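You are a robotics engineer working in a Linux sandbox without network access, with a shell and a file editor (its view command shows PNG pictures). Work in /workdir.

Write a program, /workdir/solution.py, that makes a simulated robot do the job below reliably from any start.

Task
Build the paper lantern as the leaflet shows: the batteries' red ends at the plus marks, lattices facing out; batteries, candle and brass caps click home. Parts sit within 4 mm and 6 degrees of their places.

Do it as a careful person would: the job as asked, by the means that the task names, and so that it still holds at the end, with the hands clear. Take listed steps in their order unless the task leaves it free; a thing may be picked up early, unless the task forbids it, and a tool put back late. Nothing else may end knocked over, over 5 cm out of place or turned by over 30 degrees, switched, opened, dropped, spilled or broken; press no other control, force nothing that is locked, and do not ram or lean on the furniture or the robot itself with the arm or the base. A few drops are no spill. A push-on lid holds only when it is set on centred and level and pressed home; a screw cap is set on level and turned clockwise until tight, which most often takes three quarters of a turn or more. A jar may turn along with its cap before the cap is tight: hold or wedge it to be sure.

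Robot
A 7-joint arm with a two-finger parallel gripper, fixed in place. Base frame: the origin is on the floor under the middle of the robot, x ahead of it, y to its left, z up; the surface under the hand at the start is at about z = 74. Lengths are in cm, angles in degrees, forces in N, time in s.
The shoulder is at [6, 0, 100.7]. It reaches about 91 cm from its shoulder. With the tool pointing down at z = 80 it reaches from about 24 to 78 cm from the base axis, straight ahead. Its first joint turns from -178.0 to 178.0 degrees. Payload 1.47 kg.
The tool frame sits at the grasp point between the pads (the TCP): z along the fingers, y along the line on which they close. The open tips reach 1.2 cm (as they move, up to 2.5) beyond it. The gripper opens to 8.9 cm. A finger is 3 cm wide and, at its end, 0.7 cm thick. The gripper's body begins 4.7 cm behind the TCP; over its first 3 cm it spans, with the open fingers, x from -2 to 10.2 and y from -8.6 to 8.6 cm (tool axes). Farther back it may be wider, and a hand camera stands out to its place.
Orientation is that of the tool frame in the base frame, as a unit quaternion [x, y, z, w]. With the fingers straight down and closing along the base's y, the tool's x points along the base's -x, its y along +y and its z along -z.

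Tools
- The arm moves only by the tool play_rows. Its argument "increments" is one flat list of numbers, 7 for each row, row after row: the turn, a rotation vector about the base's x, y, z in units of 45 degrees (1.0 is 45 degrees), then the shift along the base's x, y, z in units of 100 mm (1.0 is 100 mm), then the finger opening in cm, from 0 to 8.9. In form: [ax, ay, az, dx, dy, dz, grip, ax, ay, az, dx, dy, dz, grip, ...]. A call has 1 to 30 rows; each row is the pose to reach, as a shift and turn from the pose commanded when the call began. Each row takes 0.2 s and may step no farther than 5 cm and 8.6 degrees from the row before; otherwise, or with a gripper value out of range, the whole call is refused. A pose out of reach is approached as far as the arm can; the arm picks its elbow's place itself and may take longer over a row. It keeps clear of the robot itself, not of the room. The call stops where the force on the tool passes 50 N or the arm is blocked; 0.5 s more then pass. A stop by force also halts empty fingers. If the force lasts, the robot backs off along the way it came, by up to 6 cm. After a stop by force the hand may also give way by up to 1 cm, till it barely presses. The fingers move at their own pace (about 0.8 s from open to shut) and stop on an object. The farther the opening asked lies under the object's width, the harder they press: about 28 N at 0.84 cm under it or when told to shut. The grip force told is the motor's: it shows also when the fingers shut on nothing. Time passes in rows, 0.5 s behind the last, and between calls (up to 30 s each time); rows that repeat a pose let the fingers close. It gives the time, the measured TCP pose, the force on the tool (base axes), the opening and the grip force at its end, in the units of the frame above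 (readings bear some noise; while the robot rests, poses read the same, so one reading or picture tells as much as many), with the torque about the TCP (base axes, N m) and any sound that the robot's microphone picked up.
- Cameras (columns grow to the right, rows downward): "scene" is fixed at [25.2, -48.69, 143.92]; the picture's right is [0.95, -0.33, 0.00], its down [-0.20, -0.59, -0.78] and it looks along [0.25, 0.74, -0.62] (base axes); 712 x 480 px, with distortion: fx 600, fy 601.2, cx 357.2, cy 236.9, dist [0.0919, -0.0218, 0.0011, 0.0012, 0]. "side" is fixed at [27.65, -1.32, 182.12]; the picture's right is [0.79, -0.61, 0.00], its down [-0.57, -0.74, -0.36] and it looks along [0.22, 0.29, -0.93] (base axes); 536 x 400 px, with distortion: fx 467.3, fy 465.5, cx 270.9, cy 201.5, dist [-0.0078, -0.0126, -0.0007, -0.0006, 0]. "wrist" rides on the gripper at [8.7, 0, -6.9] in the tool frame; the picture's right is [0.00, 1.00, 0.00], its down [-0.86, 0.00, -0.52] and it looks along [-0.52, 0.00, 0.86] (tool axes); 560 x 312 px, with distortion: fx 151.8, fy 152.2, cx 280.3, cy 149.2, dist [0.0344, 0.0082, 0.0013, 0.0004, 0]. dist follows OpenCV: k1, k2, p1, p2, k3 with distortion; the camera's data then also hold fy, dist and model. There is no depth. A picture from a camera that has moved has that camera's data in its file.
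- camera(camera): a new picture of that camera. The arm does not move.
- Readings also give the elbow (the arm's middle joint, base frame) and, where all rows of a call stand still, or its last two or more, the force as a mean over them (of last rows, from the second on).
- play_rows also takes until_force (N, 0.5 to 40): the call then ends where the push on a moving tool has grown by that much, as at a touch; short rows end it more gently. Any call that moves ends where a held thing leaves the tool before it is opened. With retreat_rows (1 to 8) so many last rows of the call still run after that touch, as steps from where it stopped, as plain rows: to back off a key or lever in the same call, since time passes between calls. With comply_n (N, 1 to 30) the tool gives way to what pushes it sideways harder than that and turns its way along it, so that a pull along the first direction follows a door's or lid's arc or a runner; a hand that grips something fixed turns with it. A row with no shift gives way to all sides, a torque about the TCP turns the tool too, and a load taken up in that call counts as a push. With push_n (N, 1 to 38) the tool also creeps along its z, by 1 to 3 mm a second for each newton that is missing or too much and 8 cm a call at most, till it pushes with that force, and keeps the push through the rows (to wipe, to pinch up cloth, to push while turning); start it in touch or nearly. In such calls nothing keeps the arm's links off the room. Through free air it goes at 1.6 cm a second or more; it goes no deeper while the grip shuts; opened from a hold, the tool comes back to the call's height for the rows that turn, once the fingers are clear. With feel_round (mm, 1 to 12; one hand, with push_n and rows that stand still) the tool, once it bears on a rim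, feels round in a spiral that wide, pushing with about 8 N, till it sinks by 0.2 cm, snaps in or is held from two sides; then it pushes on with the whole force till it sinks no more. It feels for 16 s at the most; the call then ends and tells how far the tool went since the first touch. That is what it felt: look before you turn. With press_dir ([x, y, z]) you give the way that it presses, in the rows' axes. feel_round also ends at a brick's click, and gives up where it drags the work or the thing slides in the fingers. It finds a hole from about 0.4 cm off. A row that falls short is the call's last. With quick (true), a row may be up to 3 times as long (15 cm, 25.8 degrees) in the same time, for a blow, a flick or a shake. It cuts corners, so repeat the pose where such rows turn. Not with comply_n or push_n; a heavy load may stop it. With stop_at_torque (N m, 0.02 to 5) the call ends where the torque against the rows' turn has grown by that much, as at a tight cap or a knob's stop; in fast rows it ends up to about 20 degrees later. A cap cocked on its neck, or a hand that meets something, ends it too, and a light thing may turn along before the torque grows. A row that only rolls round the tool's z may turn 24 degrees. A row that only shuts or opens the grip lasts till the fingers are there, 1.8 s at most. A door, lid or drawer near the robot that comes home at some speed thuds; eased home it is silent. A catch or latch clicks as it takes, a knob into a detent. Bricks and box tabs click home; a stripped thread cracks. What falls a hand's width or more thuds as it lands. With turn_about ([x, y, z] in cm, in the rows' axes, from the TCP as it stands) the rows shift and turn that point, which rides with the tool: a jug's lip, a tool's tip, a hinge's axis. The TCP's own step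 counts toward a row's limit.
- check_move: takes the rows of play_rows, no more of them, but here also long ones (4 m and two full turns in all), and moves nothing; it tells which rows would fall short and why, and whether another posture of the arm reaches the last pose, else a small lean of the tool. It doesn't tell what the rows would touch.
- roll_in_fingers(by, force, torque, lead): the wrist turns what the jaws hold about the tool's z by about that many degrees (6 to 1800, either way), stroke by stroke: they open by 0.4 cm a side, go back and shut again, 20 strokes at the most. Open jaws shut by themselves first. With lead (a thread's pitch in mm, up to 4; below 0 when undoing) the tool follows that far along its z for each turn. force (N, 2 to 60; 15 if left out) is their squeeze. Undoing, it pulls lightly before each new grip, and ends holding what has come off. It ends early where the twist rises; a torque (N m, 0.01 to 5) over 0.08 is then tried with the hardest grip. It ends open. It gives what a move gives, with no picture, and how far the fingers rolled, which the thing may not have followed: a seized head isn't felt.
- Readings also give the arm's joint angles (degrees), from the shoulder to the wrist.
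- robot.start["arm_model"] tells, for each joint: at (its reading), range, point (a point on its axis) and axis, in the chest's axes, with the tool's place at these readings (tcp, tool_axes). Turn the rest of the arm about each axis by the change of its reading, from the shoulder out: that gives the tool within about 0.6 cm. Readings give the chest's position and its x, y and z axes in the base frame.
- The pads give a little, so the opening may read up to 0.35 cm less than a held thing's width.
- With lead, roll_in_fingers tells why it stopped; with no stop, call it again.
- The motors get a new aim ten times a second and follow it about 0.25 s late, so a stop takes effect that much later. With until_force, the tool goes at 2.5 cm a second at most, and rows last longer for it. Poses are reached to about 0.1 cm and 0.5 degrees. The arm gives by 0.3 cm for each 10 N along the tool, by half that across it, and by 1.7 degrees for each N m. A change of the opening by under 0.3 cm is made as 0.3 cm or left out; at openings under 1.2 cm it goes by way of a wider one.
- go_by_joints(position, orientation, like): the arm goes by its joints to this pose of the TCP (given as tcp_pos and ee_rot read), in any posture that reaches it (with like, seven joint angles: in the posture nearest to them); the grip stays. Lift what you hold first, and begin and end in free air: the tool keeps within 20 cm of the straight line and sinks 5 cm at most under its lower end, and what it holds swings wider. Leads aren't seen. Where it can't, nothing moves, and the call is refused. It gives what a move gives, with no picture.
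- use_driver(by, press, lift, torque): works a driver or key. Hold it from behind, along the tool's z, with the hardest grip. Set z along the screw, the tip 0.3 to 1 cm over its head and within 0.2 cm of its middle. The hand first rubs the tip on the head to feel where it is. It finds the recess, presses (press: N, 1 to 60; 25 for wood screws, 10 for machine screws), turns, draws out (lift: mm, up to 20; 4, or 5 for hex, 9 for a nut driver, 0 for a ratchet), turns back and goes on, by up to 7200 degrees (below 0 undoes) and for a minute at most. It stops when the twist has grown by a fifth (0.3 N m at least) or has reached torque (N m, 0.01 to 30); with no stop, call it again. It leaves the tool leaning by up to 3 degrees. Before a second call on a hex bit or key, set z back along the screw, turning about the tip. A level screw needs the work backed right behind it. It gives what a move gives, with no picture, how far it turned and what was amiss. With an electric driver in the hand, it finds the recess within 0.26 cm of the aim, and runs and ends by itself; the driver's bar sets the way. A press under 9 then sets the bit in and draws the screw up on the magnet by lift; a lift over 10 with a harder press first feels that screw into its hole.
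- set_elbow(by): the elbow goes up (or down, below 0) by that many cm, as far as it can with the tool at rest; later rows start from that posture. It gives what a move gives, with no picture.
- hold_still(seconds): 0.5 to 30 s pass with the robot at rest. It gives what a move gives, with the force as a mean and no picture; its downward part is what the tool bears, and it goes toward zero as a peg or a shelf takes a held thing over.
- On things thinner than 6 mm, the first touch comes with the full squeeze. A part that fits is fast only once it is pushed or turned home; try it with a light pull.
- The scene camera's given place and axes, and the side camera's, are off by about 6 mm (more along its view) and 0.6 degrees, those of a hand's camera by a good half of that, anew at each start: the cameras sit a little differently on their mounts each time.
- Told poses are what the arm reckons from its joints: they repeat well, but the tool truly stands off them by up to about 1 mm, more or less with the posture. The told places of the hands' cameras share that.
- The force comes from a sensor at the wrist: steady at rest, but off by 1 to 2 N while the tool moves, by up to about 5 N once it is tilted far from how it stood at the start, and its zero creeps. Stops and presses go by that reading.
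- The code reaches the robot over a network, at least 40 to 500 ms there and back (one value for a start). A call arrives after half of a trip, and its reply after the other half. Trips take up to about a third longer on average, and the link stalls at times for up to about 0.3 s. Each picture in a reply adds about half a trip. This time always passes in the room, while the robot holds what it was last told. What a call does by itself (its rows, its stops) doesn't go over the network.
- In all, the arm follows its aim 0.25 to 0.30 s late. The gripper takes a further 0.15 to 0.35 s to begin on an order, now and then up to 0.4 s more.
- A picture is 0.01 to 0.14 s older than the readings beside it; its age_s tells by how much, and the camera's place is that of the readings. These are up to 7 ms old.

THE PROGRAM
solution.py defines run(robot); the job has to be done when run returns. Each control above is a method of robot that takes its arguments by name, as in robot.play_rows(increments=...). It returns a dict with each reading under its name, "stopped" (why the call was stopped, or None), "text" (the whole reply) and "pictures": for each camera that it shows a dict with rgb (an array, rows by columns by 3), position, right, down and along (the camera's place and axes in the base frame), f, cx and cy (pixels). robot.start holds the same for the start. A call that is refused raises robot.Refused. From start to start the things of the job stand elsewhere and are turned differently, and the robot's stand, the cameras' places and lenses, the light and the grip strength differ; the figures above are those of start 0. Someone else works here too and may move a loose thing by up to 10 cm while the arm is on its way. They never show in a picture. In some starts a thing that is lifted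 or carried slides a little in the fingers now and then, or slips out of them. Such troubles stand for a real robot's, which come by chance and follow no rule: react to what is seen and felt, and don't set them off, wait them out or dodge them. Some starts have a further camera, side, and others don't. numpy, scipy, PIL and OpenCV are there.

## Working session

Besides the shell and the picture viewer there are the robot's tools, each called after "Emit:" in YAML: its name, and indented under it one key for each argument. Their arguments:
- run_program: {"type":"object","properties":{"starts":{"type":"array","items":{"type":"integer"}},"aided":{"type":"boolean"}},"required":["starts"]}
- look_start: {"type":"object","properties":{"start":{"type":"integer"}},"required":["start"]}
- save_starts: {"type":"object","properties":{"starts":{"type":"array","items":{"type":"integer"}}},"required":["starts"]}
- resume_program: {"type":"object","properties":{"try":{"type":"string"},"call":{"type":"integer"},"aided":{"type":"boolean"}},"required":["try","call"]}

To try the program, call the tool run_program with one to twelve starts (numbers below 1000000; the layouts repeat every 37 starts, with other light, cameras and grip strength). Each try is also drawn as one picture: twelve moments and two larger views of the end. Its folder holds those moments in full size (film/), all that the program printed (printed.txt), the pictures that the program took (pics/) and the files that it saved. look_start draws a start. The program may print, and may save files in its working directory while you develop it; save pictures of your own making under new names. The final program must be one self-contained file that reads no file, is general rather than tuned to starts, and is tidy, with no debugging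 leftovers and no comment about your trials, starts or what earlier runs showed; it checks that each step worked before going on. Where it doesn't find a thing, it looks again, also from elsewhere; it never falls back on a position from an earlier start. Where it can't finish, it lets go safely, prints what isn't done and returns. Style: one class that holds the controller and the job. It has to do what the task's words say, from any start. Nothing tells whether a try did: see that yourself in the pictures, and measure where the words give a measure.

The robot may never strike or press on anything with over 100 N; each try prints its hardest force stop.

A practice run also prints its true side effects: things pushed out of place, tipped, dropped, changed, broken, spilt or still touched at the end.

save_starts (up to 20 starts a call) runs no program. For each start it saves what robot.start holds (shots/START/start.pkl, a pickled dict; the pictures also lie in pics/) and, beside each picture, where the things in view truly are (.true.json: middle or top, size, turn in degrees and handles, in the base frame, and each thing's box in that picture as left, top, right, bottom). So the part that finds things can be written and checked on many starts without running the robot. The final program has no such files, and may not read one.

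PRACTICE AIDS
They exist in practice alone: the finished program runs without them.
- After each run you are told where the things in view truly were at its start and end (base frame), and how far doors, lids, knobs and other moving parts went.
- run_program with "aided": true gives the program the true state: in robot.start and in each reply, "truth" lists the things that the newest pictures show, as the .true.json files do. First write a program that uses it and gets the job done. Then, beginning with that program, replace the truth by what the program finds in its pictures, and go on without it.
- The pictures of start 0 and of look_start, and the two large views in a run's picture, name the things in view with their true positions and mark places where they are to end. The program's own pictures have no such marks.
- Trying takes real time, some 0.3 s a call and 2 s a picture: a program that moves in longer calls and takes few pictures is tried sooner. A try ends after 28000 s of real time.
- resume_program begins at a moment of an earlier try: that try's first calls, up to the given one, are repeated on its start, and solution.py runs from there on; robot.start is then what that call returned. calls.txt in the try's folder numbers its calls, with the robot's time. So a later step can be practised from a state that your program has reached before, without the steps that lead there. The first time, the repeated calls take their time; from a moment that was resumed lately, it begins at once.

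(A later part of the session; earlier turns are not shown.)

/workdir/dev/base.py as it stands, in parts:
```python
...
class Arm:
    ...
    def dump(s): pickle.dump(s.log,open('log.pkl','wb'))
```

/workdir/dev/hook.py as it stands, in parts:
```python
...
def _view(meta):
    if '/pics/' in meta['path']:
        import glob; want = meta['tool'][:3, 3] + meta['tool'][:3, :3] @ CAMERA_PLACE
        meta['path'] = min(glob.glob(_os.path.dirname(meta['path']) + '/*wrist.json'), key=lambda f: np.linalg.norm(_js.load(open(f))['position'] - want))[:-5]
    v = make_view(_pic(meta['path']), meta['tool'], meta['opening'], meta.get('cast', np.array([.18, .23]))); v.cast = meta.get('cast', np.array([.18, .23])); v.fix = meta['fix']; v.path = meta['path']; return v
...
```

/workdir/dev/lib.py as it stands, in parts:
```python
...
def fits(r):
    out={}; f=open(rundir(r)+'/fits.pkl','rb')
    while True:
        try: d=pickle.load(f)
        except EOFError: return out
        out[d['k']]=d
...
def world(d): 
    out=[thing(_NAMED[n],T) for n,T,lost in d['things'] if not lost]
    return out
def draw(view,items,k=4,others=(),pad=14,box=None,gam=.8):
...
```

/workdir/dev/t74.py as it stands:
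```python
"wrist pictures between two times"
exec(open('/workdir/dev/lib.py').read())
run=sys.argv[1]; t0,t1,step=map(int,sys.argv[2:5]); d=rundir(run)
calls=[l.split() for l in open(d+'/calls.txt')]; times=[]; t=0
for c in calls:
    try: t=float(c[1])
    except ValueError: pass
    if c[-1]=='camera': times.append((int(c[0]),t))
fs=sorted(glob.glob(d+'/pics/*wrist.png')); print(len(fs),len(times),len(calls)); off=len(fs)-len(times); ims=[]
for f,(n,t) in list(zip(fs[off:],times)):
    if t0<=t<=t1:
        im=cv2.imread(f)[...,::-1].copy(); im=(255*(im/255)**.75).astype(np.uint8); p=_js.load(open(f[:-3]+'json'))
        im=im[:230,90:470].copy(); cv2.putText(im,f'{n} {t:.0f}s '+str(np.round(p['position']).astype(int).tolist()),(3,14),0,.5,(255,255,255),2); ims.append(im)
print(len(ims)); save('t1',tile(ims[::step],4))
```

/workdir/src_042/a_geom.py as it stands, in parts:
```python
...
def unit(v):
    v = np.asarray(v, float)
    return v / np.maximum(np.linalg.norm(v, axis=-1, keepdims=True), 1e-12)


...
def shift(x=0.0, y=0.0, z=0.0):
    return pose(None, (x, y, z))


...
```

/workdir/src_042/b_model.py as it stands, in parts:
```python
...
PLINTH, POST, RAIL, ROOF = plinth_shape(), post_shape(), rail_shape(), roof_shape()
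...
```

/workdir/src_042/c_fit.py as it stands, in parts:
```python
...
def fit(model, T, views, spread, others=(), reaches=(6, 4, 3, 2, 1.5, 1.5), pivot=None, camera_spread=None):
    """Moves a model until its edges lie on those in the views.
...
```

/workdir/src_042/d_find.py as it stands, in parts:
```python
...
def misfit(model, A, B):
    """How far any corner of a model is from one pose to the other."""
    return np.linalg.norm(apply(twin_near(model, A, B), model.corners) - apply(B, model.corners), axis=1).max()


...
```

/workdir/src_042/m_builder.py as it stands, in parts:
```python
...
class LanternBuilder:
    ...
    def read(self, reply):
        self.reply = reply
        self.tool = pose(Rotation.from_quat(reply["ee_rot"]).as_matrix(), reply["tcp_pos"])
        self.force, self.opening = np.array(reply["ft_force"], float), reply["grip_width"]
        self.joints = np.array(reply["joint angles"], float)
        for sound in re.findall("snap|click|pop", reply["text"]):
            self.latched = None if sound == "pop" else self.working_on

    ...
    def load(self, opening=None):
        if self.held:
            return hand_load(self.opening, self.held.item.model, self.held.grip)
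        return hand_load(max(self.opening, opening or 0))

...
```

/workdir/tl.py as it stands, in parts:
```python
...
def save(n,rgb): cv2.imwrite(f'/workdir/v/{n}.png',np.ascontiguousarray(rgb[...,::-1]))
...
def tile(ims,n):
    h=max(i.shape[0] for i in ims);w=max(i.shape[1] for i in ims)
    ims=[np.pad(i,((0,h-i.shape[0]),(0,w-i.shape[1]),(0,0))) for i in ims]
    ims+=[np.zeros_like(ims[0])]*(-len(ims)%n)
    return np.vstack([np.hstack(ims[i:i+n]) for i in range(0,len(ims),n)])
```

View /workdir/v/t1.png

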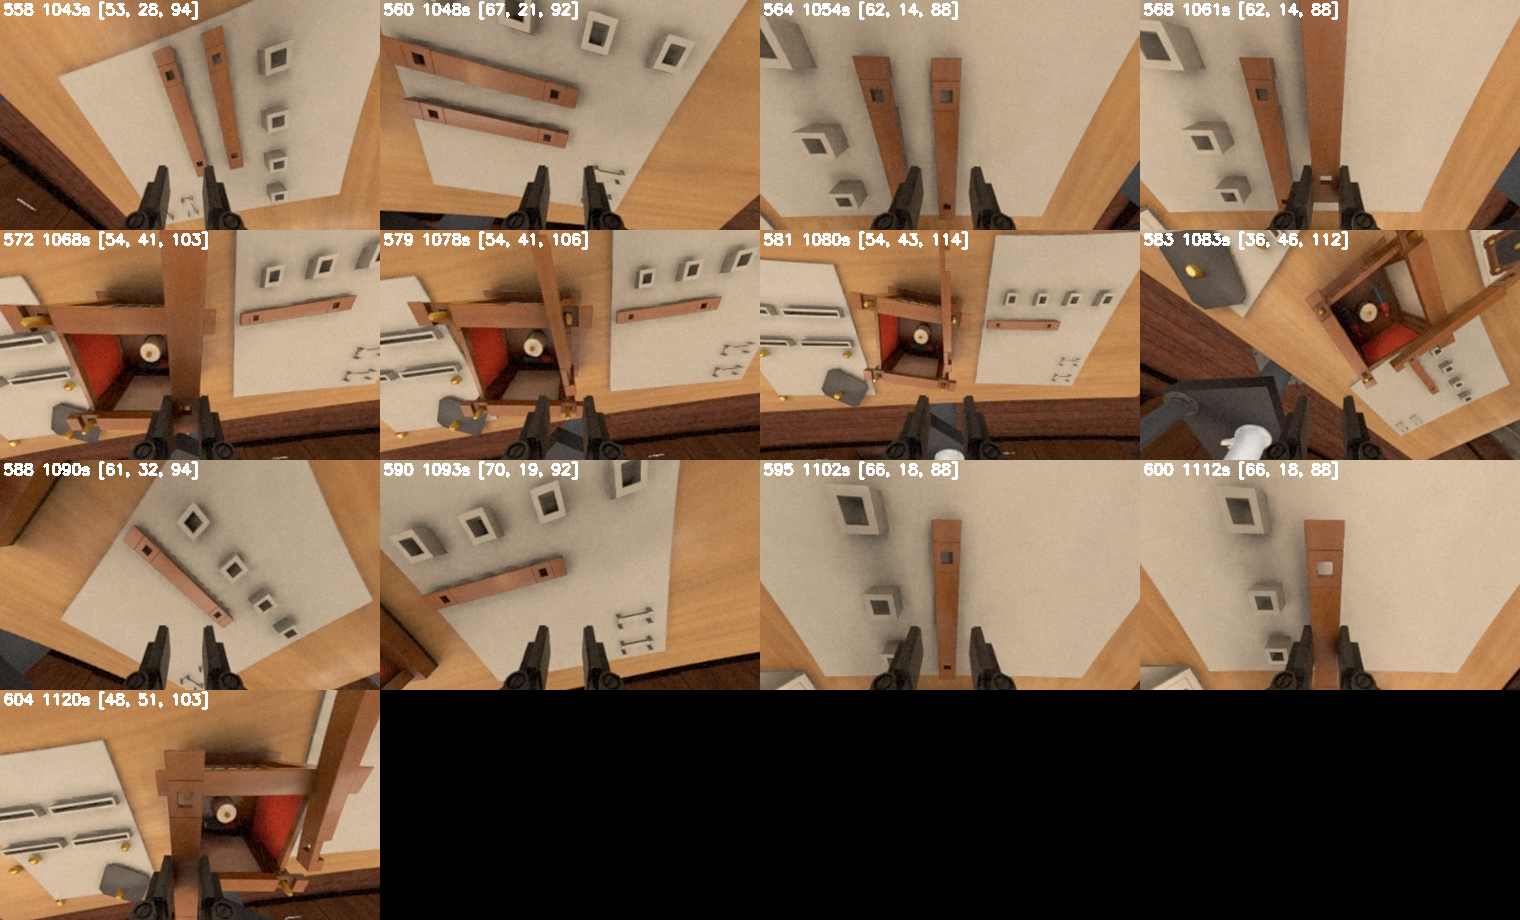

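```bash
cd /workdir && python build.py >/dev/null; cat dev/lib.py | cut -c1-220; sed -n '/^def make_view/,/^def camera_of/p;/^def visible_edges/,$p' src/c_fit.py; sed -n '/^def judged/,/^def heights_above/p;/^def agreement/,/^def rolled_right/p' src/d_find.py | grep -v "#DEV"
```

```text
import sys,glob,pickle; sys.path.insert(0,'/workdir')
for _f in sorted(glob.glob('/workdir/src/*.py'))+['/workdir/dev/hook.py']: exec(compile(open(_f).read(),_f,'exec'))
from tl import save,up,tile,load,truth
np.set_printoptions(precision=2,suppress=True,linewidth=170)
def oldlog(run):
    out=[]
    for p in pickle.load(open(f'/workdir/runs/{run}/log.pkl','rb')):
        w=p['f']<200
        v=make_view(p,pose(p['R'],p['p']),p['g']); v.name=p['name']; v.wrist=w; v.truth=p.get('truth'); out.append(v)
    return out
def rundir(r): return sorted(glob.glob(f'/workdir/runs/{r}*'),key=len)[0]
def fits(r):
    out={}; f=open(rundir(r)+'/fits.pkl','rb')
    while True:
        try: d=pickle.load(f)
        except EOFError: return out
        out[d['k']]=d
def ck(r,n):
    b=ck0(r,n)
    for t in b.things: t.__dict__.setdefault("shunned",[]); t.__dict__.setdefault("haunts",[]); t.__dict__.setdefault("examined",True)
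    return b
def ck0(r,n):
    b=LanternBuilder.__new__(LanternBuilder); b.__dict__.update(_U(open(f'{rundir(r)}/ck_{n}.pkl','rb')).load()); b.note=lambda *a:None; b.__dict__.setdefault('casts',[np.array([.18,.23])]); return b
def world(d): 
    out=[thing(_NAMED[n],T) for n,T,lost in d['things'] if not lost]
    return out
def draw(view,items,k=4,others=(),pad=14,box=None,gam=.8):
    pts=[]
    for m,T in items:
        sh=visible_edges(view,m,T,others); pts.append(project(view,apply(T,m.points[sh])))
    P=np.vstack(pts) if pts else np.zeros((0,2))
    if box is None:
        Q=P if len(P) else project(view,apply(items[0][1],items[0][0].corners))
        lo=np.clip(Q.min(0)-pad,0,view.size-20).astype(int);hi=np.clip(Q.max(0)+pad,lo+20,view.size).astype(int)
    else: lo,hi=np.array(box[:2]),np.array(box[2:])
    if k>20: k=k/max(hi-lo)
    im=up((255*(view.smooth[lo[1]:hi[1],lo[0]:hi[0]].clip(0,255)/255)**gam).astype(np.uint8),k)
    for u in P: cv2.circle(im,tuple(np.round(((u-lo+.5)*k-.5)*16).astype(int)),13,(0,255,255),-1,cv2.LINE_AA,4)
    return im
def plane(v,T,r1,r2,k,grid=1.):
    "picture of the xy plane of T"
    a,b=np.meshgrid(np.arange(r1[0],r1[1],1/k),np.arange(r2[1],r2[0],-1/k))
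    m=project(v,apply(T,np.dstack([a,b,0*a]))).astype(np.float32)
    im=cv2.remap(v.smooth,m,None,cv2.INTER_CUBIC).clip(0,255);im=(255*(im/255)**.7).astype(np.uint8)
    for x in np.arange(np.ceil(r1[0]/grid),r1[1]/grid)*grid:
        for y in np.arange(np.ceil(r2[0]/grid),r2[1]/grid)*grid: cv2.circle(im,(int(round((x-r1[0])*k)),int(round((r2[1]-y)*k))),2 if x%1==0 and y%1==0 else 1,(0,255,255) if x and y else (255,0,255),-1)
    return im
def rayd(v,uv):
    K=np.array([[v.focal[0],0,v.centre[0]],[0,v.focal[1],v.centre[1]],[0,0,1]])
    n=cv2.undistortPointsIter(np.array(uv,float).reshape(-1,1,2),K,v.dist,None,None,(3,50,1e-9))[:,0]
    return unit(np.c_[n,np.ones(len(n))]@camera_of(v)[:3,:3].T)
def onz(v,uv,z):
    d=rayd(v,uv);c=camera_of(v)[:3,3];return c+d*((z-c[2])/d[:,2:])
def picview(run,n,b,opening=0.5):
    path=f'{rundir(run)}/pics/{n:03d}_wrist'; p=_pic(path); v=make_view(p,np.eye(4),opening,np.median(getattr(b,'casts',[[.18,.23]]),0)); v.tool=v.told@inverse(b.camera); v.fix=b.fix; v.path=path; return v
def make_view(picture, tool, opening, cast):
    """A picture of the hand's camera, with all that is needed to measure in it."""
    axes = np.c_[picture["right"], picture["down"], picture["along"]]
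    rgb = np.asarray(picture["rgb"])[..., :3].astype(np.float32)
    return SimpleNamespace(
        smooth=cv2.GaussianBlur(rgb, (0, 0), 0.5), tool=tool, opening=opening,
        materials={name: np.uint8(255 * share) for name, share in materials(rgb, cast).items()},
        told=pose(Rotation.from_matrix(axes).as_matrix(), picture["position"]), fix=np.eye(4),
        focal=np.array([picture["f"], picture.get("fy", picture["f"])], float),
        centre=np.array([picture["cx"], picture["cy"]], float),
        dist=np.array(picture.get("dist", np.zeros(5)), float), size=np.array(rgb.shape[1::-1]))


def camera_of(view):
def visible_edges(view, model, T, others=()):
    """The numbers of the model's edge points that the view should show."""
    camera = camera_of(view)[:3, 3]
    eye = apply(inverse(T), camera)
    look = unit(eye - model.points)
    f1, f2 = (look * model.n1).sum(1), (look * model.n2).sum(1)
    shown = np.flatnonzero((f1 * f2 < 0) | (model.sharp & (f1 > 0.08) & (f2 > 0.08)))
    shown = shown[in_frame(view, project(view, apply(T, model.points[shown])), 4)]
    if len(shown):
        shown = shown[~blocked(model.solids, eye, model.points[shown] + 0.05 * look[shown], -0.01)]
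        shown = shown[~hidden_from(camera, apply(T, model.points[shown]), screens_for(view, model, T, others))]
    return shown


CONTRAST = np.array([[0.3, 0.5, 0.2], [0.9, -0.9, 0], [0.3, 0.4, -0.7]], np.float32).T


def edge_search(view, pixels, along, reach):
    """Offsets across each expected edge to the likeliest real edge, and that edge's strength."""
    across = along[:, ::-1] * (1, -1)
    offsets = np.arange(-np.ceil(reach) - 1, np.ceil(reach) + 1.01, 0.5)
    line = pixels[:, None] + offsets[None, :, None] * across[:, None]
    profile = sum(sample(view.smooth, line + k * along[:, None]) for k in (-1, 0, 1)) / 3
    profile = 6 * profile / np.sqrt(profile.mean(1, keepdims=True) + 15) @ CONTRAST
    slope = np.linalg.norm(profile[:, 2:] - profile[:, :-2], axis=2)
    before, at, after = slope[:, :-2], slope[:, 1:-1], slope[:, 2:]
    offsets = offsets[2:-2]
    merit = ((at >= before) & (at > after)) * at / (at + 4) * np.exp(-0.5 * (offsets / (0.7 * reach)) ** 2)
    rows, best = np.arange(len(pixels)), merit.argmax(1)
    before, at, after = before[rows, best], at[rows, best], after[rows, best]
    fine = 0.25 * (before - after) / np.minimum(before - 2 * at + after, -1e-6)
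    return offsets[best] + np.clip(fine, -0.25, 0.25), np.where(merit[rows, best] > 0, at, 0), across


def edge_terms(view, model, T, shown, pivot, reach):
    """Per edge point: its miss in pixels, its length, its clearness and how part and camera move it."""
    to_camera = inverse(camera_of(view))
    world = apply(T, model.points[shown])
    local = apply(to_camera, world)
    around = to_pixels(view, local[:, None] + 0.01 * np.eye(4, 3))
    pixels, lens = around[:, 3], (around[:, :3] - around[:, 3:]) / 0.01
    step = np.einsum("nji,nj->ni", lens, model.steps[shown] @ (to_camera @ T)[:3, :3].T)
    miss, strength, across = edge_search(view, pixels, unit(step), reach)
    pull = np.einsum("ni,nji->nj", across, lens)
    own = pull @ (to_camera @ pivot)[:3, :3]
    slopes = np.c_[own, np.radians(np.cross(apply(inverse(pivot), world), own)),
                   -pull, -np.radians(np.cross(local, pull))]
    return miss, np.minimum(np.linalg.norm(step, axis=1), 5), strength ** 2 / (strength ** 2 + 9), slopes


def fit(model, T, views, spread, others=(), reaches=(6, 4, 3, 2, 1.5, 1.5), pivot=None, camera_spread=None):
    """Moves a model until its edges lie on those in the views.

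    spread says how far the pose may be off along and about the axes of the pivot.
    With camera_spread, the correction of the views' common camera is found too.
    """
    free = 6 if camera_spread is None else 12
    prior = np.diag(1 / np.r_[spread, camera_spread if free == 12 else []] ** 2)
    pivot = T if pivot is None else pivot
    on_pivot, total, chosen = inverse(pivot) @ T, np.zeros(free), None
    for count, reach in enumerate(reaches):
        if count % 3 == 0:
            chosen = [(view, visible_edges(view, model, T, others)) for view in views]
            chosen = [(view, shown) for view, shown in chosen if len(shown)]
        if not chosen:
            return SimpleNamespace(model=model, pose=T, score=0.0, seen=0.0)
        miss, length, clear, J = map(np.concatenate, zip(
            *(edge_terms(view, model, T, shown, pivot, reach) for view, shown in chosen)))
        J, change = J[:, :free], np.zeros(free)
        for _ in range(4):
            weight = length * clear / (1 + ((miss - J @ change) / (0.3 * reach)) ** 2) ** 2 / reach ** 2
            normal = J.T @ (weight[:, None] * J) + prior
            change = np.linalg.solve(normal, J.T @ (weight * miss) - prior @ total)
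        total += change
        pivot = pivot @ nudge(change[:6])
        T = pivot @ on_pivot
        if free == 12:
            fix = views[0].fix @ nudge(change[6:])
            for view in views:
                view.fix = fix
    agree = clear * np.exp(-0.5 * ((miss - J @ change) / 0.6) ** 2)
    return SimpleNamespace(model=model, pose=T, score=(length * agree).sum() / length.sum(), seen=length.sum())


def colour_match(model, T, views, others=()):
    """How well the views show the model's colours at this pose, from 0 to 1."""
    colours = model.face if model in PANELS and abs(T[2, 2]) < 0.95 else model.colours
    points = apply(T, np.vstack([group for _, group in colours]))
    owner = np.repeat(np.arange(len(colours)), [len(group) for _, group in colours])
    total, weight = np.full(len(colours), 0.004), np.full(len(colours), 0.01)
    for view in views:
        eye, pixels = camera_of(view)[:3, 3], project(view, points)
        shown = in_frame(view, pixels) & ~hidden_from(eye, points, screens_for(view, model, T, others))
        trust = shown * (20 / np.linalg.norm(points - eye, axis=1)) ** 2
        for k, (material, _) in enumerate(colours):
            total[k] += trust[owner == k] @ sample(view.materials[material], pixels[owner == k]) / 255
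            weight[k] += trust[owner == k].sum()
    return (total / weight).mean()
def judged(result, views, others):
    """Adds to a fit how well its colours agree, and its worth as a whole."""
    result.views, result.colour = views, colour_match(result.model, result.pose, views, others)
    result.worth = result.score * (0.25 + 0.75 * result.colour)
    return result


def heights_above(points, others):
def agreement(model, T, view, others):
    """How well one view shows a model's edges at this very pose."""
    return fit(model, T, [view], [0.01] * 6, others, (1.5,)).score


def fit_level(model, T, views, spread, others, reaches=(4, 3, 2, 1.5)):
    """A judged fit; the spread is given for the base's axes through the model's middle."""
    return judged(fit(model, T, views, spread, others, reaches, shift(*apply(T, model.middle))), views, others)


def best_of(results):
    return max(results, key=lambda result: result.worth)


def fits_round(model, T, views, spread, others, radii, yaws=(0,)):
    """Fits that start on rings round a pose, and turned from it about the vertical."""
    return [fit_level(model, T @ shift(*by) @ turn(T[2, :3], yaw), views, spread, others, (5, 4, 3, 2, 1.5, 1.5))
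            for radius in radii for by in ring(radius, 0, 4 if radius else 1) for yaw in yaws]


def locate(model, T, views, others):
    """Measures a loose thing: the fit is shaken out of false minima, then set on what carries it."""
    best = fit_level(model, T, views, LOOSE, others)
    for _ in range(3):
        sight = unit(apply(best.pose, model.middle) - camera_of(views[-1])[:3, 3])
        rival = best_of(fit_level(model, moved(best.pose, by * axis), views, LOOSE, others)
                        for axis in (*best.pose[:3, :3].T, sight) for by in (-0.9, -0.45, 0.45, 0.9))
        best, gain = best_of([best, rival]), rival.worth - best.worth
        if gain < 0.03:
            break
    resting = best_of(fit_level(model, settled(model, moved(best.pose, -by * sight), others), views, RESTING, others)
                      for by in (0, 0.6))
    resting = fit_level(model, settled(model, resting.pose, others), views, RESTING, others)
    return resting if resting.worth > 0.88 * best.worth and resting.seen > 0.6 * best.seen else best


def rolled_right(result, others):
```

```bash
cd /workdir && sed -n '/^def rail/,/^def [a-z]*_model\|^def roof\|^def cap/p' src/b_model.py | head -30; grep -n '"rail"' src/b_model.py | cut -c1-150; sed -n '/^def job_steps\|^def leaflet_steps\|^def steps_of\|^def seats/,/^$/p' src/*.py | head -5; sed -n 1,43p src/m_builder.py | grep -v "#DEV"; python - <<'EOF'
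import glob,json,numpy as np
for f in sorted(glob.glob('/workdir/runs/043_start124/pics/*wrist.json'),key=lambda f:int(f.split('/')[-1].split('_')[0])):
    n=int(f.split('/')[-1].split('_')[0]); p=np.round(json.load(open(f))['position']).astype(int).tolist()
    if p in ([62,14,88],[54,41,103],[54,41,106],[54,43,114],[36,46,112]): print(n,p,end='; ')
EOF
```

```text
def rail_shape():
    """The origin is the middle; the notches face +z."""
    solids = [block(8.4, 1, (-0.6, 0)), block(4.95, 1, (0, 0.6)),
              block((-8.4, -7.05), 1, (0, 0.6)), block((7.05, 8.4), 1, (0, 0.6))]
    marks = [edge for x in (-6, 6) for z, normal in ((0, Z), (-0.6, -Z))
             for edge in loop(square(x, 0, z, 0.43), normal)]
    lies = [shift(z=0.6 + 0.4 * abs(np.sin(np.radians(roll)))) @ turn(X, roll) for roll in range(0, 360, 30)]
    return shape("rail", solids, marks, colours=[("wood", spots([-7.7, -4, -2, 0, 2, 4, 7.7], [0], [0]))],
                 plan=framed("wood", 8, 0.7, 0.8), plan_z=1.2, lies=lies, twins=2)


def roof_shape():
147:    return shape("rail", solids, marks, colours=[("wood", spots([-7.7, -4, -2, 0, 2, 4, 7.7], [0], [0]))],
253:    "rail": [way([Y], 2, (0, 0, 0), 0.35, RAIL_SIDE, 9)]
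267:RIGHTS_ITSELF = {"cap": 24, "candle": 16, "rail": 12, "battery": 16}
269:RESTS = {"battery": [None], "candle": [Z, None], "cap": [Z, None], "post": [Z, None], "rail": [Z, -Z, X, -X]}
def leaflet_steps():
    """The seats, step by step as the leaflet shows them."""
    def sides(yaws, T):
        return [turn(Z, yaw) @ shift(y=-6) @ T for yaw in yaws]
    steps = [("batteries", BATTERY, [shift(0, y, 1.1) @ turn(Y, 90) for y in (-3.4, 3.4)], 0.75),


# ---------------------------------------------------------------- the builder

# The middle and half the width of the area that is searched.
WORKSPACE = (40, 10), 75
# Radius, height and azimuths of the rounds of first pictures.
SWEEPS = ((44, 114, (75, 35, -5, -45)), (52, 110, (95, 55, 15, -25, -65)), (38, 112, (85, 60, 30, 0, -30, -55)))
# How far the arm yields for each newton: sideways, and at the most when it presses down with a long reach.
GIVE, MOST_GIVE = 0.015, 0.12
# How high a part stands over its seat before it clicks, and how far a seated part may seem to be off.
DETENT, SEATED = 0.2, 0.45
# The offsets that are tried in turn: for rails on their pins, for panels at their grooves, for all other parts.
SWAYS = (0.6, 0.9, 1.1, 1.1, 1.3, 1.1, 1.3, 1.1)
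ACROSS = (0, 0.09, -0.09, 0, 0.18, -0.18, 0.05, -0.05, 0.27, -0.27)
SEARCH_PATTERN = [(0, 0)] + [(r * np.cos(a), r * np.sin(a)) for r, count in ((0.15, 6), (0.3, 10))
                             for a in np.arange(count) * 2 * np.pi / count]


class LanternBuilder:
    """Moves the arm, keeps track of the things on the table and builds the lantern."""

    def __init__(self, robot):
        self.robot = robot
        self.working_on = self.latched = None
        self.pictures = self.searches = 0
        self.read(robot.start)
        self.aim, self.asked = self.tool, min(self.opening, WIDEST)
        self.camera = self.fix = np.eye(4)
        self.casts = [colour_cast(robot.start["pictures"]["wrist"]["rgb"])]
        self.things, self.steps = [], leaflet_steps()
        self.table = self.plinth = self.held = None

    # ------------------------------------------------------------ moving

    def read(self, reply):
        self.reply = reply
        self.tool = pose(Rotation.from_quat(reply["ee_rot"]).as_matrix(), reply["tcp_pos"])
        self.force, self.opening = np.array(reply["ft_force"], float), reply["grip_width"]
        self.joints = np.array(reply["joint angles"], float)
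        for sound in re.findall("snap|click|pop", reply["text"]):
            self.latched = None if sound == "pop" else self.working_on

423 [62, 14, 88]; 428 [62, 14, 88]; 430 [54, 41, 103]; 463 [54, 41, 106]; 466 [54, 43, 114]; 469 [36, 46, 112]; 
```

```bash
cd /workdir && sed -n '/^def shape/,/^def [a-z_]*shape/p' src/b_model.py | head -48; sed -n 557,636p src/m_builder.py | grep -v "#DEV$"; grep -n "#DEV" src/m_builder.py | grep '"check"\|"hold"' | cut -c1-200
```

```text
    def put_back(self):
        """Lets the held thing go where it was taken."""
        if self.held:
            self.touch_down(self.held.origin @ inverse(self.held.grip))
            self.let_go(HOVER + 2)

    # ------------------------------------------------------------ mounting

    def enter(self, seat_tool, seat):
        """Feels round a seat until the held part dips into it; gives the tool's pose at the seat."""
        depth, first = min(0.7, seat.entry - 0.05), 2 * seat.tries % 7
        for offset in SEARCH_PATTERN[first:] + SEARCH_PATTERN[:first]:
            T = moved(seat_tool, (*offset, 0))
            if self.lower(moved(T, (seat.entry + 0.35) * Z), 5, 0.5) > 0.3:
                break
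            left = self.lower(moved(T, (seat.entry - depth) * Z))
            if left < depth - (0.35 if seat.entry > 1 else 0.05):
                return T
            self.line(moved(T, (seat.entry + 0.35) * Z))
        raise RuntimeError(f"a {seat.model.name} did not go into its seat")

    def enter_grooves(self, panel):
        """Dips one lower corner of the held panel into its groove, then the other; gives the tool's pose at the seat.

        The panel then weaves on its way down, so that a post which it has only pushed aside falls back over it.
        """
        side = np.sign(self.held.grip[0, 0])
        corner, to_tool = shift(side * 5.45), inverse(self.held.grip)

        def at(height, along, lean, first, second):
            slant = turn(Z, np.degrees(side * (first - second) / 10.9)) @ turn(Y, side * lean)
            return panel @ shift(side * along, first, 12 + height) @ corner @ slant @ inverse(corner) @ to_tool

        for first in ACROSS:
            if self.lower(at(0.35, -0.12, 4.5, first, 0), 4, 0.5) > 0.3:
                raise RuntimeError("a panel met something over its grooves")
            left = self.lower(at(-0.5, -0.12, 4.5, first, 0), 3, 0.08)
            if left < 0.2:
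                break
            self.line(at(0.35, -0.12, 4.5, first, 0))
        else:
            raise RuntimeError("a panel did not go into its first groove")
        for second, along in zip(ACROSS, itertools.cycle((0.15, 0.25, 0.25))):
            self.line(at(-0.5, along, 4.5, first, second))
            self.play(straight_leg(self.aim, at(-0.55, along, 0, first, second), 1, 0.45), until_force=3)
            corners = apply(inverse(panel) @ self.tool @ self.held.grip, [(side * 5.45, 0, 0), (-side * 5.45, 0, 0)])
            if corners[1, 2] < 11.7:
                weave = [(0.3 * np.sin(a), -0.7 - a / 3.5) for a in np.linspace(0, 4 * np.pi, 17)]
                self.play([at(height, 0, 0, across, across) for across, height in weave], until_force=6)
                return panel @ to_tool
            self.line(at(-0.5, along, 4.5, first, second))
        raise RuntimeError("a panel did not go into its second groove")

    def work_in(self, T, seat):
        """Lowers the held part to its seat, with small circles where it may hang on an edge; gives the height left."""
        least, most = WORKING.get(seat.key[0], (0, 4))
        x, y = self.plinth.pose[:3, 0], self.plinth.pose[:3, 1] * (seat.model is not BATTERY)
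        for count, radius in enumerate((0.2, 0.3, 0.45, 0.6, None)):
            left = self.lower(moved(T, -0.3 * Z), 4) - 0.3
            if count == most or count >= least and left < 0.2:
                return left
            centre = moved(T, (left - 0.15) * Z)
            circles = [moved(centre, radius * (np.cos(a) * x + np.sin(a) * y)) for a in np.linspace(0, 4 * np.pi, 13)]
            self.play(circles + [centre])

    def interlock(self, T):
        """Sways the held rail on its pins under a light push until its notches take; gives the height left.

        The posts lean along with it, so the circles have to be wide before one rail slides on the other.
        """
        for count, radius in enumerate((*SWAYS, None)):
            left = self.lower(moved(T, -0.4 * Z), 4) - 0.4
            if 0.12 < left < 0.5:
                left = self.lower(moved(T, -0.8 * Z), 10, 0.15) - 0.8
439:        self.note("hold", judged(result, [view], ()), vec(inverse(pivot) @ result.pose @ inverse(T) @ pivot)[::2], f"| alt {best.score:.2f} n{best.seen:.0f}", vec(inverse(pivot) @ best.pose @ inve
656:        self.note("check", result, round(misfit(model, result.pose, T), 2), apply(result.pose, model.middle) - apply(T, model.middle), np.round([r.score for r in results], 2))  #DEV
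```

```bash
cd /workdir && grep -n -A22 "^def shape" src/*.py | cut -d- -f3- | cut -c1-130; grep -A14 "^def joined" src/*.py -h | cut -c1-130; cat > dev/t75.py <<'EOF'
"cross-edge scores of rails: holds and seat checks, true ones and false ones"
exec(open('/workdir/dev/lib.py').read())
keep=np.abs(unit(RAIL.steps)[:,0])<.5
X_=SimpleNamespace(**{**vars(RAIL),**{k:getattr(RAIL,k)[keep] for k in ('points','steps','n1','n2','sharp')}})
def cross(T,views,others): 
    r=fit(X_,T,views,(0.15,0.03,0.05,.2,.2,.2),others,(3,2,1.5)); return r.score,r.seen
runs=sorted(r.split('/')[-1] for p in ('036','041','042','038') for r in glob.glob(f'/workdir/runs/{p}_*'))[int(sys.argv[1])::2]
out=[]
for run in runs:
    for d in fits(run).values():
        if d['model']!='rail' or d['tag'] not in ('hold','check'): continue
        views=[_view(dict(m)) for m in d['views']]; T=d['pose']
        others=[] if d['tag']=='hold' else [t for t in world(d) if not(t.model is RAIL and misfit(RAIL,t.pose,T)<1)]
        full=fit(RAIL,T,views,[.01]*6,others,(1.5,))
        neg=[cross(T@shift(x),views,others) for x in (-6,-4,-2.5,2.5)]
        out.append((run,d['n'],d['tag'],len(views),full.score,*cross(T,views,others),neg))
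pickle.dump(out,open(f'/tmp/x{sys.argv[1]}.pkl','wb'))
EOF
(timeout 560 python dev/t75.py 0 &) ; timeout 560 python dev/t75.py 1; sleep 15; python - <<'EOF'
import pickle,numpy as np
o=sum((pickle.load(open(f'/tmp/x{k}.pkl','rb')) for k in (0,1)),[])
for tag in ('hold','check'):
    a=[x for x in o if x[2]==tag]; q=[0,1,5,25,50,75,95,99,100]
    print(tag,len(a)); print(' full',np.percentile([x[4] for x in a],q).round(2)); print(' cross',np.percentile([x[5] for x in a],q).round(2)); print(' seen',np.percentile([x[6] for x in a],q).round(0))
    print(' neg',np.percentile([n[0] for x in a for n in x[7] if n[1]>20],q).round(2))
    print([(x[0][:3]+x[0][9:],x[1],round(x[4],2),round(x[5],2),round(x[6])) for x in sorted(a,key=lambda x:x[5])[:9]])
EOF
```

```text
src/a_geom.py:158:def shape(name, solids, marks=(), plain=(), spacing=0.3, middle=None, **traits):
    """A model, with points spread along the edges that its solids leave in the open.

    marks are further edges; plain solids take up room but have no edges worth looking for.
    """
    rows = []
    for owner, edges in [(body, body.edges) for body in solids] + [(None, marks)]:
        for a, b, n1, n2 in edges:
            points = along_edge(a, b, spacing)
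            free = np.ones(len(points), bool)
            for body in solids:
                if owner is not None and body is not owner:
                    for n, m in ((n1, n2), (n2, n1)):
                        free &= depth_in(body, points + 0.01 * (n - unit(m - (m @ n) * n))) < 0
            sharp = owner is None or n1 @ n2 < 0.7
            rows += [np.r_[p, (b - a) / len(points), n1, n2, sharp] for p in points[free]]
    rows = np.array(rows)
    solids = [*solids, *plain]
    corners = np.vstack([body.corners for body in solids])
    middle = (corners.min(0) + corners.max(0)) / 2 if middle is None else np.array(middle, float)
    return SimpleNamespace(name=name, solids=solids, corners=corners, middle=middle,
                           radius=np.linalg.norm(corners - middle, axis=1).max(),
                           points=rows[:, :3], steps=rows[:, 3:6], n1=rows[:, 6:9], n2=rows[:, 9:12],
def joined(base, parts):
    """A model with the edges and solids of further ones, given as (model, pose), added to it."""
    whole, parts = SimpleNamespace(**vars(base)), [(base, np.eye(4)), *parts]
    whole.solids = [placed(T, body) for model, T in parts for body in model.solids]
    whole.points = np.vstack([apply(T, model.points) for model, T in parts])
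    whole.sharp = np.concatenate([model.sharp for model, _ in parts])
    for name in ("steps", "n1", "n2"):
        setattr(whole, name, np.vstack([getattr(model, name) @ T[:3, :3].T for model, T in parts]))
    whole.radius = np.linalg.norm(whole.points - base.middle, axis=1).max()
    return whole


def blocked(solids, eye, points, grow=0.0):
    """Which points the solids hide from the eye; all in the solids' frame."""
    rays = points - eye
hold 303
 full [0.22 0.27 0.56 0.71 0.76 0.79 0.83 0.86 0.87]
 cross [0.29 0.34 0.57 0.69 0.75 0.81 0.88 0.91 0.93]
 seen [ 90. 100. 102. 106. 211. 224. 256. 267. 280.]
 neg [0.01 0.02 0.03 0.06 0.1  0.15 0.22 0.3  0.6 ]
[('03856', 381, np.float64(0.22), np.float64(0.29), 246), ('04193', 368, np.float64(0.24), np.float64(0.3), 265), ('03856', 379, np.float64(0.25), np.float64(0.32), 260), ('03693', 412, np.float64(0.31), np.float64(0.34), 264), ('03693', 410, np.float64(0.3), np.float64(0.35), 263), ('04193', 370, np.float64(0.27), np.float64(0.4), 263), ('03851', 356, np.float64(0.3), np.float64(0.41), 262), ('04193', 409, np.float64(0.46), np.float64(0.42), 223), ('03851', 353, np.float64(0.32), np.float64(0.42), 262)]
check 138
 full [0.53 0.55 0.58 0.67 0.72 0.76 0.8  0.82 0.85]
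 cross [0.55 0.56 0.59 0.67 0.73 0.78 0.86 0.9  0.92]
 seen [ 50.  51.  52.  55. 120. 126. 130. 176. 201.]
 neg [0.01 0.01 0.02 0.06 0.1  0.14 0.21 0.28 0.4 ]
[('03851', 540, np.float64(0.59), np.float64(0.55), 128), ('04195', 416, np.float64(0.55), np.float64(0.56), 54), ('041108', 401, np.float64(0.57), np.float64(0.58), 56), ('03695', 388, np.float64(0.67), np.float64(0.59), 122), ('04195', 393, np.float64(0.65), np.float64(0.59), 123), ('04295', 419, np.float64(0.59), np.float64(0.59), 56), ('041108', 376, np.float64(0.58), np.float64(0.59), 57), ('04295', 391, np.float64(0.62), np.float64(0.59), 123), ('03695', 415, np.float64(0.57), np.float64(0.6), 52)]
```

```bash
cd /workdir && sed -e "s/not in ('hold','check')/not in ('locate',)/" -e "s/neg=\[cross(T@shift(x),views,others) for x in (-6,-4,-2.5,2.5)\]/neg=[cross(T@shift(x),views,others) for x in (-5,3)]/" -e "s#/tmp/x#/tmp/y#" dev/t75.py > dev/t76.py; (timeout 500 python dev/t76.py 0 &) ; timeout 500 python dev/t76.py 1; sleep 20; python - <<'EOF'
import pickle,numpy as np
a=sum((pickle.load(open(f'/tmp/y{k}.pkl','rb')) for k in (0,1)),[]); q=[0,1,5,25,50,75,95,99,100]
print(len(a)); print(' cross',np.percentile([x[5] for x in a],q).round(2)); print(' neg',np.percentile([n[0] for x in a for n in x[7] if n[1]>20],q).round(2))
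print([(x[0][:3]+'_'+x[0][9:],x[1],float(round(x[4],2)),float(round(x[5],2)),round(x[6])) for x in sorted(a,key=lambda x:x[5])[:14]])
EOF
cat > dev/t77.py <<'EOF'
exec(open('/workdir/dev/lib.py').read())
ims=[]
for run,n in (('038_start56',381),('041_start93',368),('036_start93',412),('038_start51',356)):
    d=next(d for d in fits(run).values() if d['n']==n and d['tag']=='hold'); v=_view(dict(d['views'][0]))
    ims.append(draw(v,[(RAIL,d['pose'])],2,box=(160,0,400,260)))
save('t1',tile(ims,4))
EOF
python dev/t77.py; awk '$1>=403 && $1<=440' runs/036_start93/log.txt | cut -c1-140 | head -24
```

```text
532
 cross [0.06 0.12 0.24 0.63 0.68 0.72 0.78 0.84 0.85]
 neg [0.01 0.03 0.04 0.07 0.1  0.15 0.22 0.28 0.35]
[('038_43', 590, 0.36, 0.06, 74), ('038_43', 598, 0.13, 0.1, 52), ('038_43', 444, 0.34, 0.12, 113), ('038_43', 572, 0.39, 0.12, 169), ('038_43', 424, 0.31, 0.12, 56), ('038_43', 614, 0.42, 0.12, 59), ('038_43', 478, 0.33, 0.13, 141), ('038_43', 462, 0.34, 0.13, 172), ('038_44', 487, 0.44, 0.13, 172), ('038_43', 546, 0.33, 0.14, 169), ('038_43', 502, 0.32, 0.14, 137), ('038_43', 624, 0.38, 0.15, 133), ('038_43', 554, 0.27, 0.15, 90), ('038_43', 494, 0.39, 0.15, 149)]
403 770s locate #126 rail s0.67 c1.00 n1165 at[43.69 13.97 75.08] err[-0.01 -0.03 -0.02] yaw1 t41  new 0.64 alone 0.68 0.1 up 0.71 [-0.11  0
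403 770s plan rail None cost 6.0 open 4.1 gap 0.11 tilt 15/20 [  0.82  -1.14   1.9    3.03 166.46  46.16]
405 773s locate #127 rail s0.67 c0.98 n1876 at[43.72 13.97 75.1 ] err[ 0.02 -0.03  0.  ] yaw1 t41  new 0.68 alone 0.70 0.3 up 0.74 [0.03 0. 
410 780s hold #128 rail s0.30 c0.84 n739 at[43.76 13.93 78.81] err[ 0.26  0.13 -0.99] yaw-1 t13 [ 0.01  0.   -0.02] | alt 0.31 n745 [-0.01 -
412 787s hold #129 rail s0.31 c0.99 n737 at[50.01 47.95 78.19] err[ 0.41 -0.15 -1.01] yaw3 t21 [-0.   -0.    0.09] | alt 0.31 n737 [-0.01 -0
417 798s --- lower rails cpu 79
421 802s locate #130 rail s0.69 c1.00 n1139 at[49.89 47.82 74.59] err[-0.01 -0.08 -0.01] yaw-0 t0  new 0.79 alone 0.80 0.1 up 1.00 [-0.11 -0
425 809s locate #131 rail s0.71 c1.00 n1215 at[52.31 18.31 75.42] err[ 0.11 -0.09  0.02] yaw0 t0  new 0.64 alone 0.72 0.5 up 1.00 [0.24 0.56
425 809s plan rail ('lower rails', 1) cost 0.7 open 3.8 gap 0.60 tilt 0/0 [  0.     0.     2.15   0.   180.     0.  ]
426 815s resync 0.14 0.3
428 816s locate #132 rail s0.75 c1.00 n1742 at[52.28 18.32 75.42] err[ 0.08 -0.08  0.02] yaw1 t0  new 0.87 alone 0.88 0.1 up 1.00 [-0.03  0.
433 823s hold #133 rail s0.79 c0.98 n533 at[52.29 18.43 79.1 ] err[ 0.09 -0.07  0.  ] yaw-1 t0 [-0.01  0.02 -0.13] | alt 0.79 n533 [-0.01  0
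434 828s resync 0.16 0.2
436 828s hold #134 rail s0.68 c0.99 n534 at[41.09 31.61 94.85] err[-0.01 -0.09 -0.05] yaw-0 t0 [-0.05  0.01  0.11] | alt 0.68 n534 [-0.05  0
436 828s plinth #135 plinth s0.61 c0.83 n2259 at[37.01 36.15 75.96] err[ 0.01 -0.05 -0.04] yaw0 t0 1 [-0.04  0.02 -0.01] 0.1
438 833s probe [0 0] -0.02 [ 0.13 -0.42  0.24] [ 0.07 -0.09 -0.02] [-0.2  1.9 -0.1]
439 838s lowered 0.05 [-0.1  1.8  0.6]
```

View /workdir/v/t1.png

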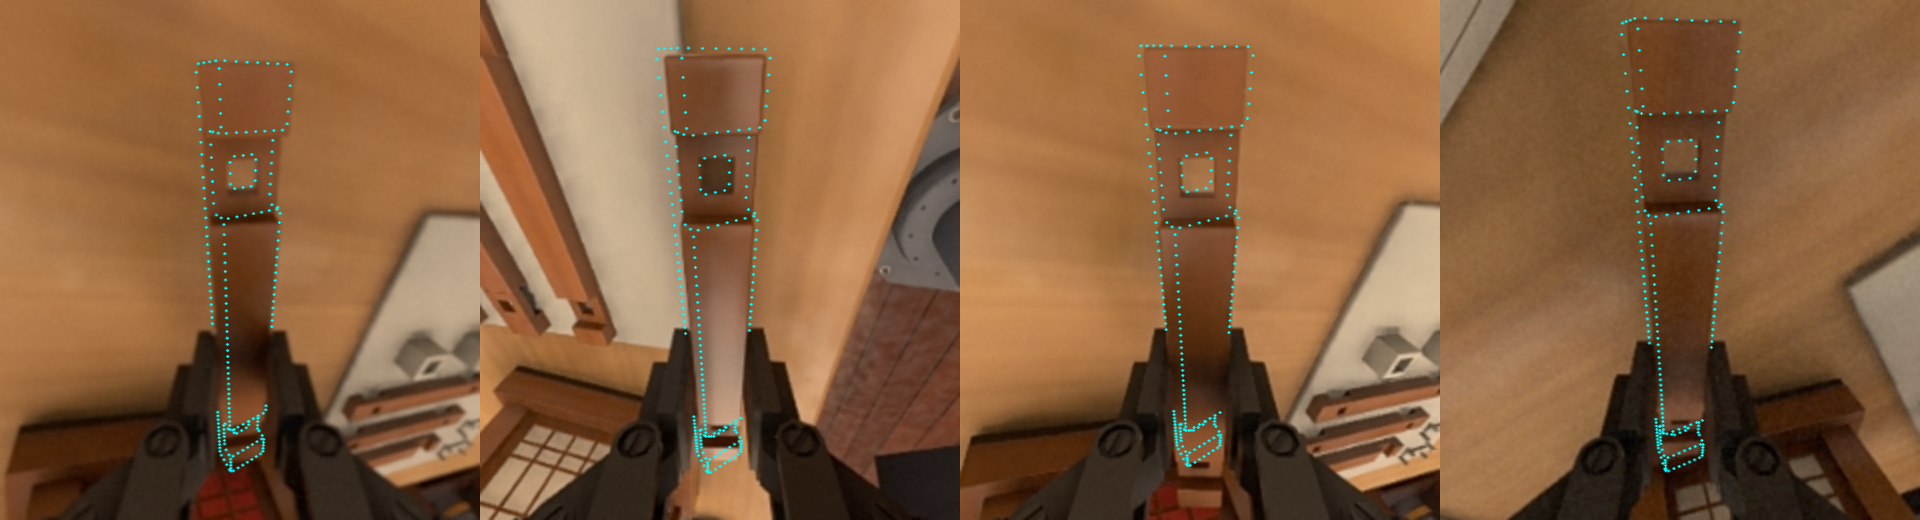

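```bash
cd /workdir && python - <<'EOF'
import pickle,numpy as np
a=sum((pickle.load(open(f'/tmp/y{k}.pkl','rb')) for k in (0,1)),[]); a=[x for x in a if x[0]!='038_start43']
print([(x[0][:3]+'_'+x[0][9:],x[1],float(round(x[4],2)),float(round(x[5],2))) for x in sorted(a,key=lambda x:x[5])[:12]])
EOF
sed -i "s/glob.glob(d+'\/pics\/\*wrist.png'))/glob.glob(d+'\/pics\/*wrist.png'),key=lambda f:int(f.split('\/')[-1].split('_')[0]))/" dev/t74.py; python dev/t74.py 043_start115 478 560 1; sed -n '/    def snap/,/    def look_round/p' src/m_builder.py | grep -v "#DEV$"; sed -n '/^def top_up/,/^def plinth_proposals/p;/^def faced_right/,/^def convincing/p' src/d_find.py
```

```text
[('038_44', 487, 0.44, 0.13), ('038_49', 719, 0.31, 0.19), ('038_51', 462, 0.28, 0.19), ('042_97', 452, 0.56, 0.24), ('041_93', 357, 0.47, 0.24), ('038_49', 481, 0.24, 0.24), ('038_51', 493, 0.43, 0.27), ('038_49', 711, 0.13, 0.34), ('038_49', 473, 0.42, 0.35), ('038_51', 298, 0.54, 0.44), ('036_104', 364, 0.57, 0.45), ('036_94', 364, 0.56, 0.46)]
255 254 648
21
    def snap(self):
        picture = self.robot.camera(camera="wrist")["pictures"]["wrist"]
        if self.plinth is None:
            self.casts.append(colour_cast(picture["rgb"]))
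        view = make_view(picture, self.tool, self.opening, np.median(self.casts, axis=0))
        self.pictures += 1
        self.camera = blend(self.camera, inverse(self.tool) @ view.told, 1 / self.pictures)
        view.tool, view.fix = view.told @ inverse(self.camera), self.fix
        if self.held:
            self.held.item.pose = view.tool @ self.held.grip
        return view

    def look_at(self, point, distance, twist=None, earlier=()):
        self.travel(vantage(np.array(point), distance, self.aim, self.load(), self.others(), twist, earlier))
        return self.snap()

    def look_round(self, point, distance, count=2):
def top_up(T):
    """A panel's pose with its higher end for the top."""
    return T @ UPENDED if T[2, 2] < 0 else T


def window_poses(model, view):
    """The poses of a panel that would explain the four-sided patches of its paper's colour in a view."""
    lens, paper = np.vstack([np.c_[np.diag(view.focal), view.centre], Z]), view.materials[model.face[0][0]]
    for size in (3, 5):
        mask = cv2.morphologyEx(np.uint8(paper > 127), cv2.MORPH_CLOSE, np.ones((size, size)))
        for patch in cv2.findContours(mask, cv2.RETR_LIST, cv2.CHAIN_APPROX_SIMPLE)[0]:
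            if cv2.contourArea(patch) > 120 and len(cv2.convexHull(patch)) > 3:
                corners = np.float32(cv2.approxPolyN(patch, 4)).reshape(4, 2)
                for first in (0, 1):
                    _, *solutions = cv2.solvePnPGeneric(WINDOW, np.roll(corners, first, 0), lens, view.dist,
                                                        flags=cv2.SOLVEPNP_IPPE)
                    for spin, place, miss in zip(*solutions):
                        if miss < 0.06 * np.sqrt(cv2.contourArea(patch)):
                            seen = nudge(np.r_[place.ravel(), np.degrees(spin.ravel())])
                            yield top_up(camera_of(view) @ seen @ turn(X, 90) @ shift(z=-5.9))


def panel_proposals(model, views, others, centre, half, count):
    """The poses, lying, leaning or standing, in which the views look most like a panel that is not yet known."""
    known, results = [other for other in others if other.model in PANELS], []
    for T in (T for view in views for T in window_poses(model, view)):
        middle, lowest = apply(T, model.middle), apply(T, model.corners)[:, 2].min()
        if (np.linalg.norm(middle[:2] - centre[:2]) < half and TABLE - 3 < lowest < TABLE + 16
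                and all(np.linalg.norm(middle - middle_of(other)) > 2.5 for other in known)):
            results.append(fit_level(model, T, nearest_views(model, T, views, others), ROUGH, others, (8, 6, 4, 3, 2)))
    return [result.pose for result in sorted(results, key=lambda result: -result.worth)[:count]]


def plinth_proposals(plinth, views, others, count):
def faced_right(result, others):
    """The fit of a loose panel with its higher end for the top, and its lattice on the side that shows bars."""
    grid, T = spots(np.arange(-3.5, 3.6, 0.1), [0], (3.8, 4.8, 7, 8)), result.pose
    points, wrong = apply(T, grid), 0
    for view in result.views:
        eye, pixels = camera_of(view)[:3, 3], project(view, points)
        shown = in_frame(view, pixels) & ~hidden_from(eye, points, screens_for(view, result.model, T, others))
        if shown.mean() > 0.4:
            light = np.log(sample(view.smooth, pixels[shown])[:, 0] + 8)
            bars = abs(np.mean((light - light.mean()) * np.exp(2j * np.pi * grid[shown, 0] / 1.78)))
            wrong += unit(eye - middle_of(result)) @ T[:3, 1] * np.clip(bars / 0.012 - 1, -1, 1) * shown.mean()
            result.bars = getattr(result, "bars", []) + [round(bars, 3)]  #DEV
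    result.pose = top_up(T @ turn(Z, 180 * (wrong > 0)))
    return result


def identify(model, plan, views, others):
    """The best fit among all the ways in which the model may rest under a plan's pose."""
    spread, reaches = (FLAT, (8, 6, 4, 3, 2)) if is_large(model) else (ROUGH, (5, 3, 2))
    tried = [fit_level(model, plan @ lie, views, spread, others, reaches) for lie in model.lies]
    tried.sort(key=lambda result: -result.worth)
    best = best_of(fit_level(model, result.pose, views, spread, others, (3, 2, 1.5, 1.5)) for result in tried[:3])
    return best if is_large(model) else locate(model, best.pose, views, others)


def reconsidered(result, start, others):
    """A fit, or a better one among the other ways in which the thing may rest there or where it was expected."""
    if result.model in PANELS:
        result = best_of([result] + search(result.model, result.views, others, None, middle_of(start), 5, 1))
        spun = identify(result.model, result.pose @ shift(z=5.9) @ turn(Y, 90) @ shift(z=-5.9), result.views, others)
        return faced_right(best_of([result, spun]), others)
    for _ in range(3):
        rival = identify(result.model, plan_under(start, others), result.views, others)
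        result = rival if rival.worth > 1.03 * result.worth else result
        if result.score > 0.7 or np.linalg.norm((middle_of(result) - middle_of(start))[:2]) < 0.12:
            break
        start = result
    return rolled_right(result, others) if result.model in (POST, RAIL) else result


def convincing(result):
```

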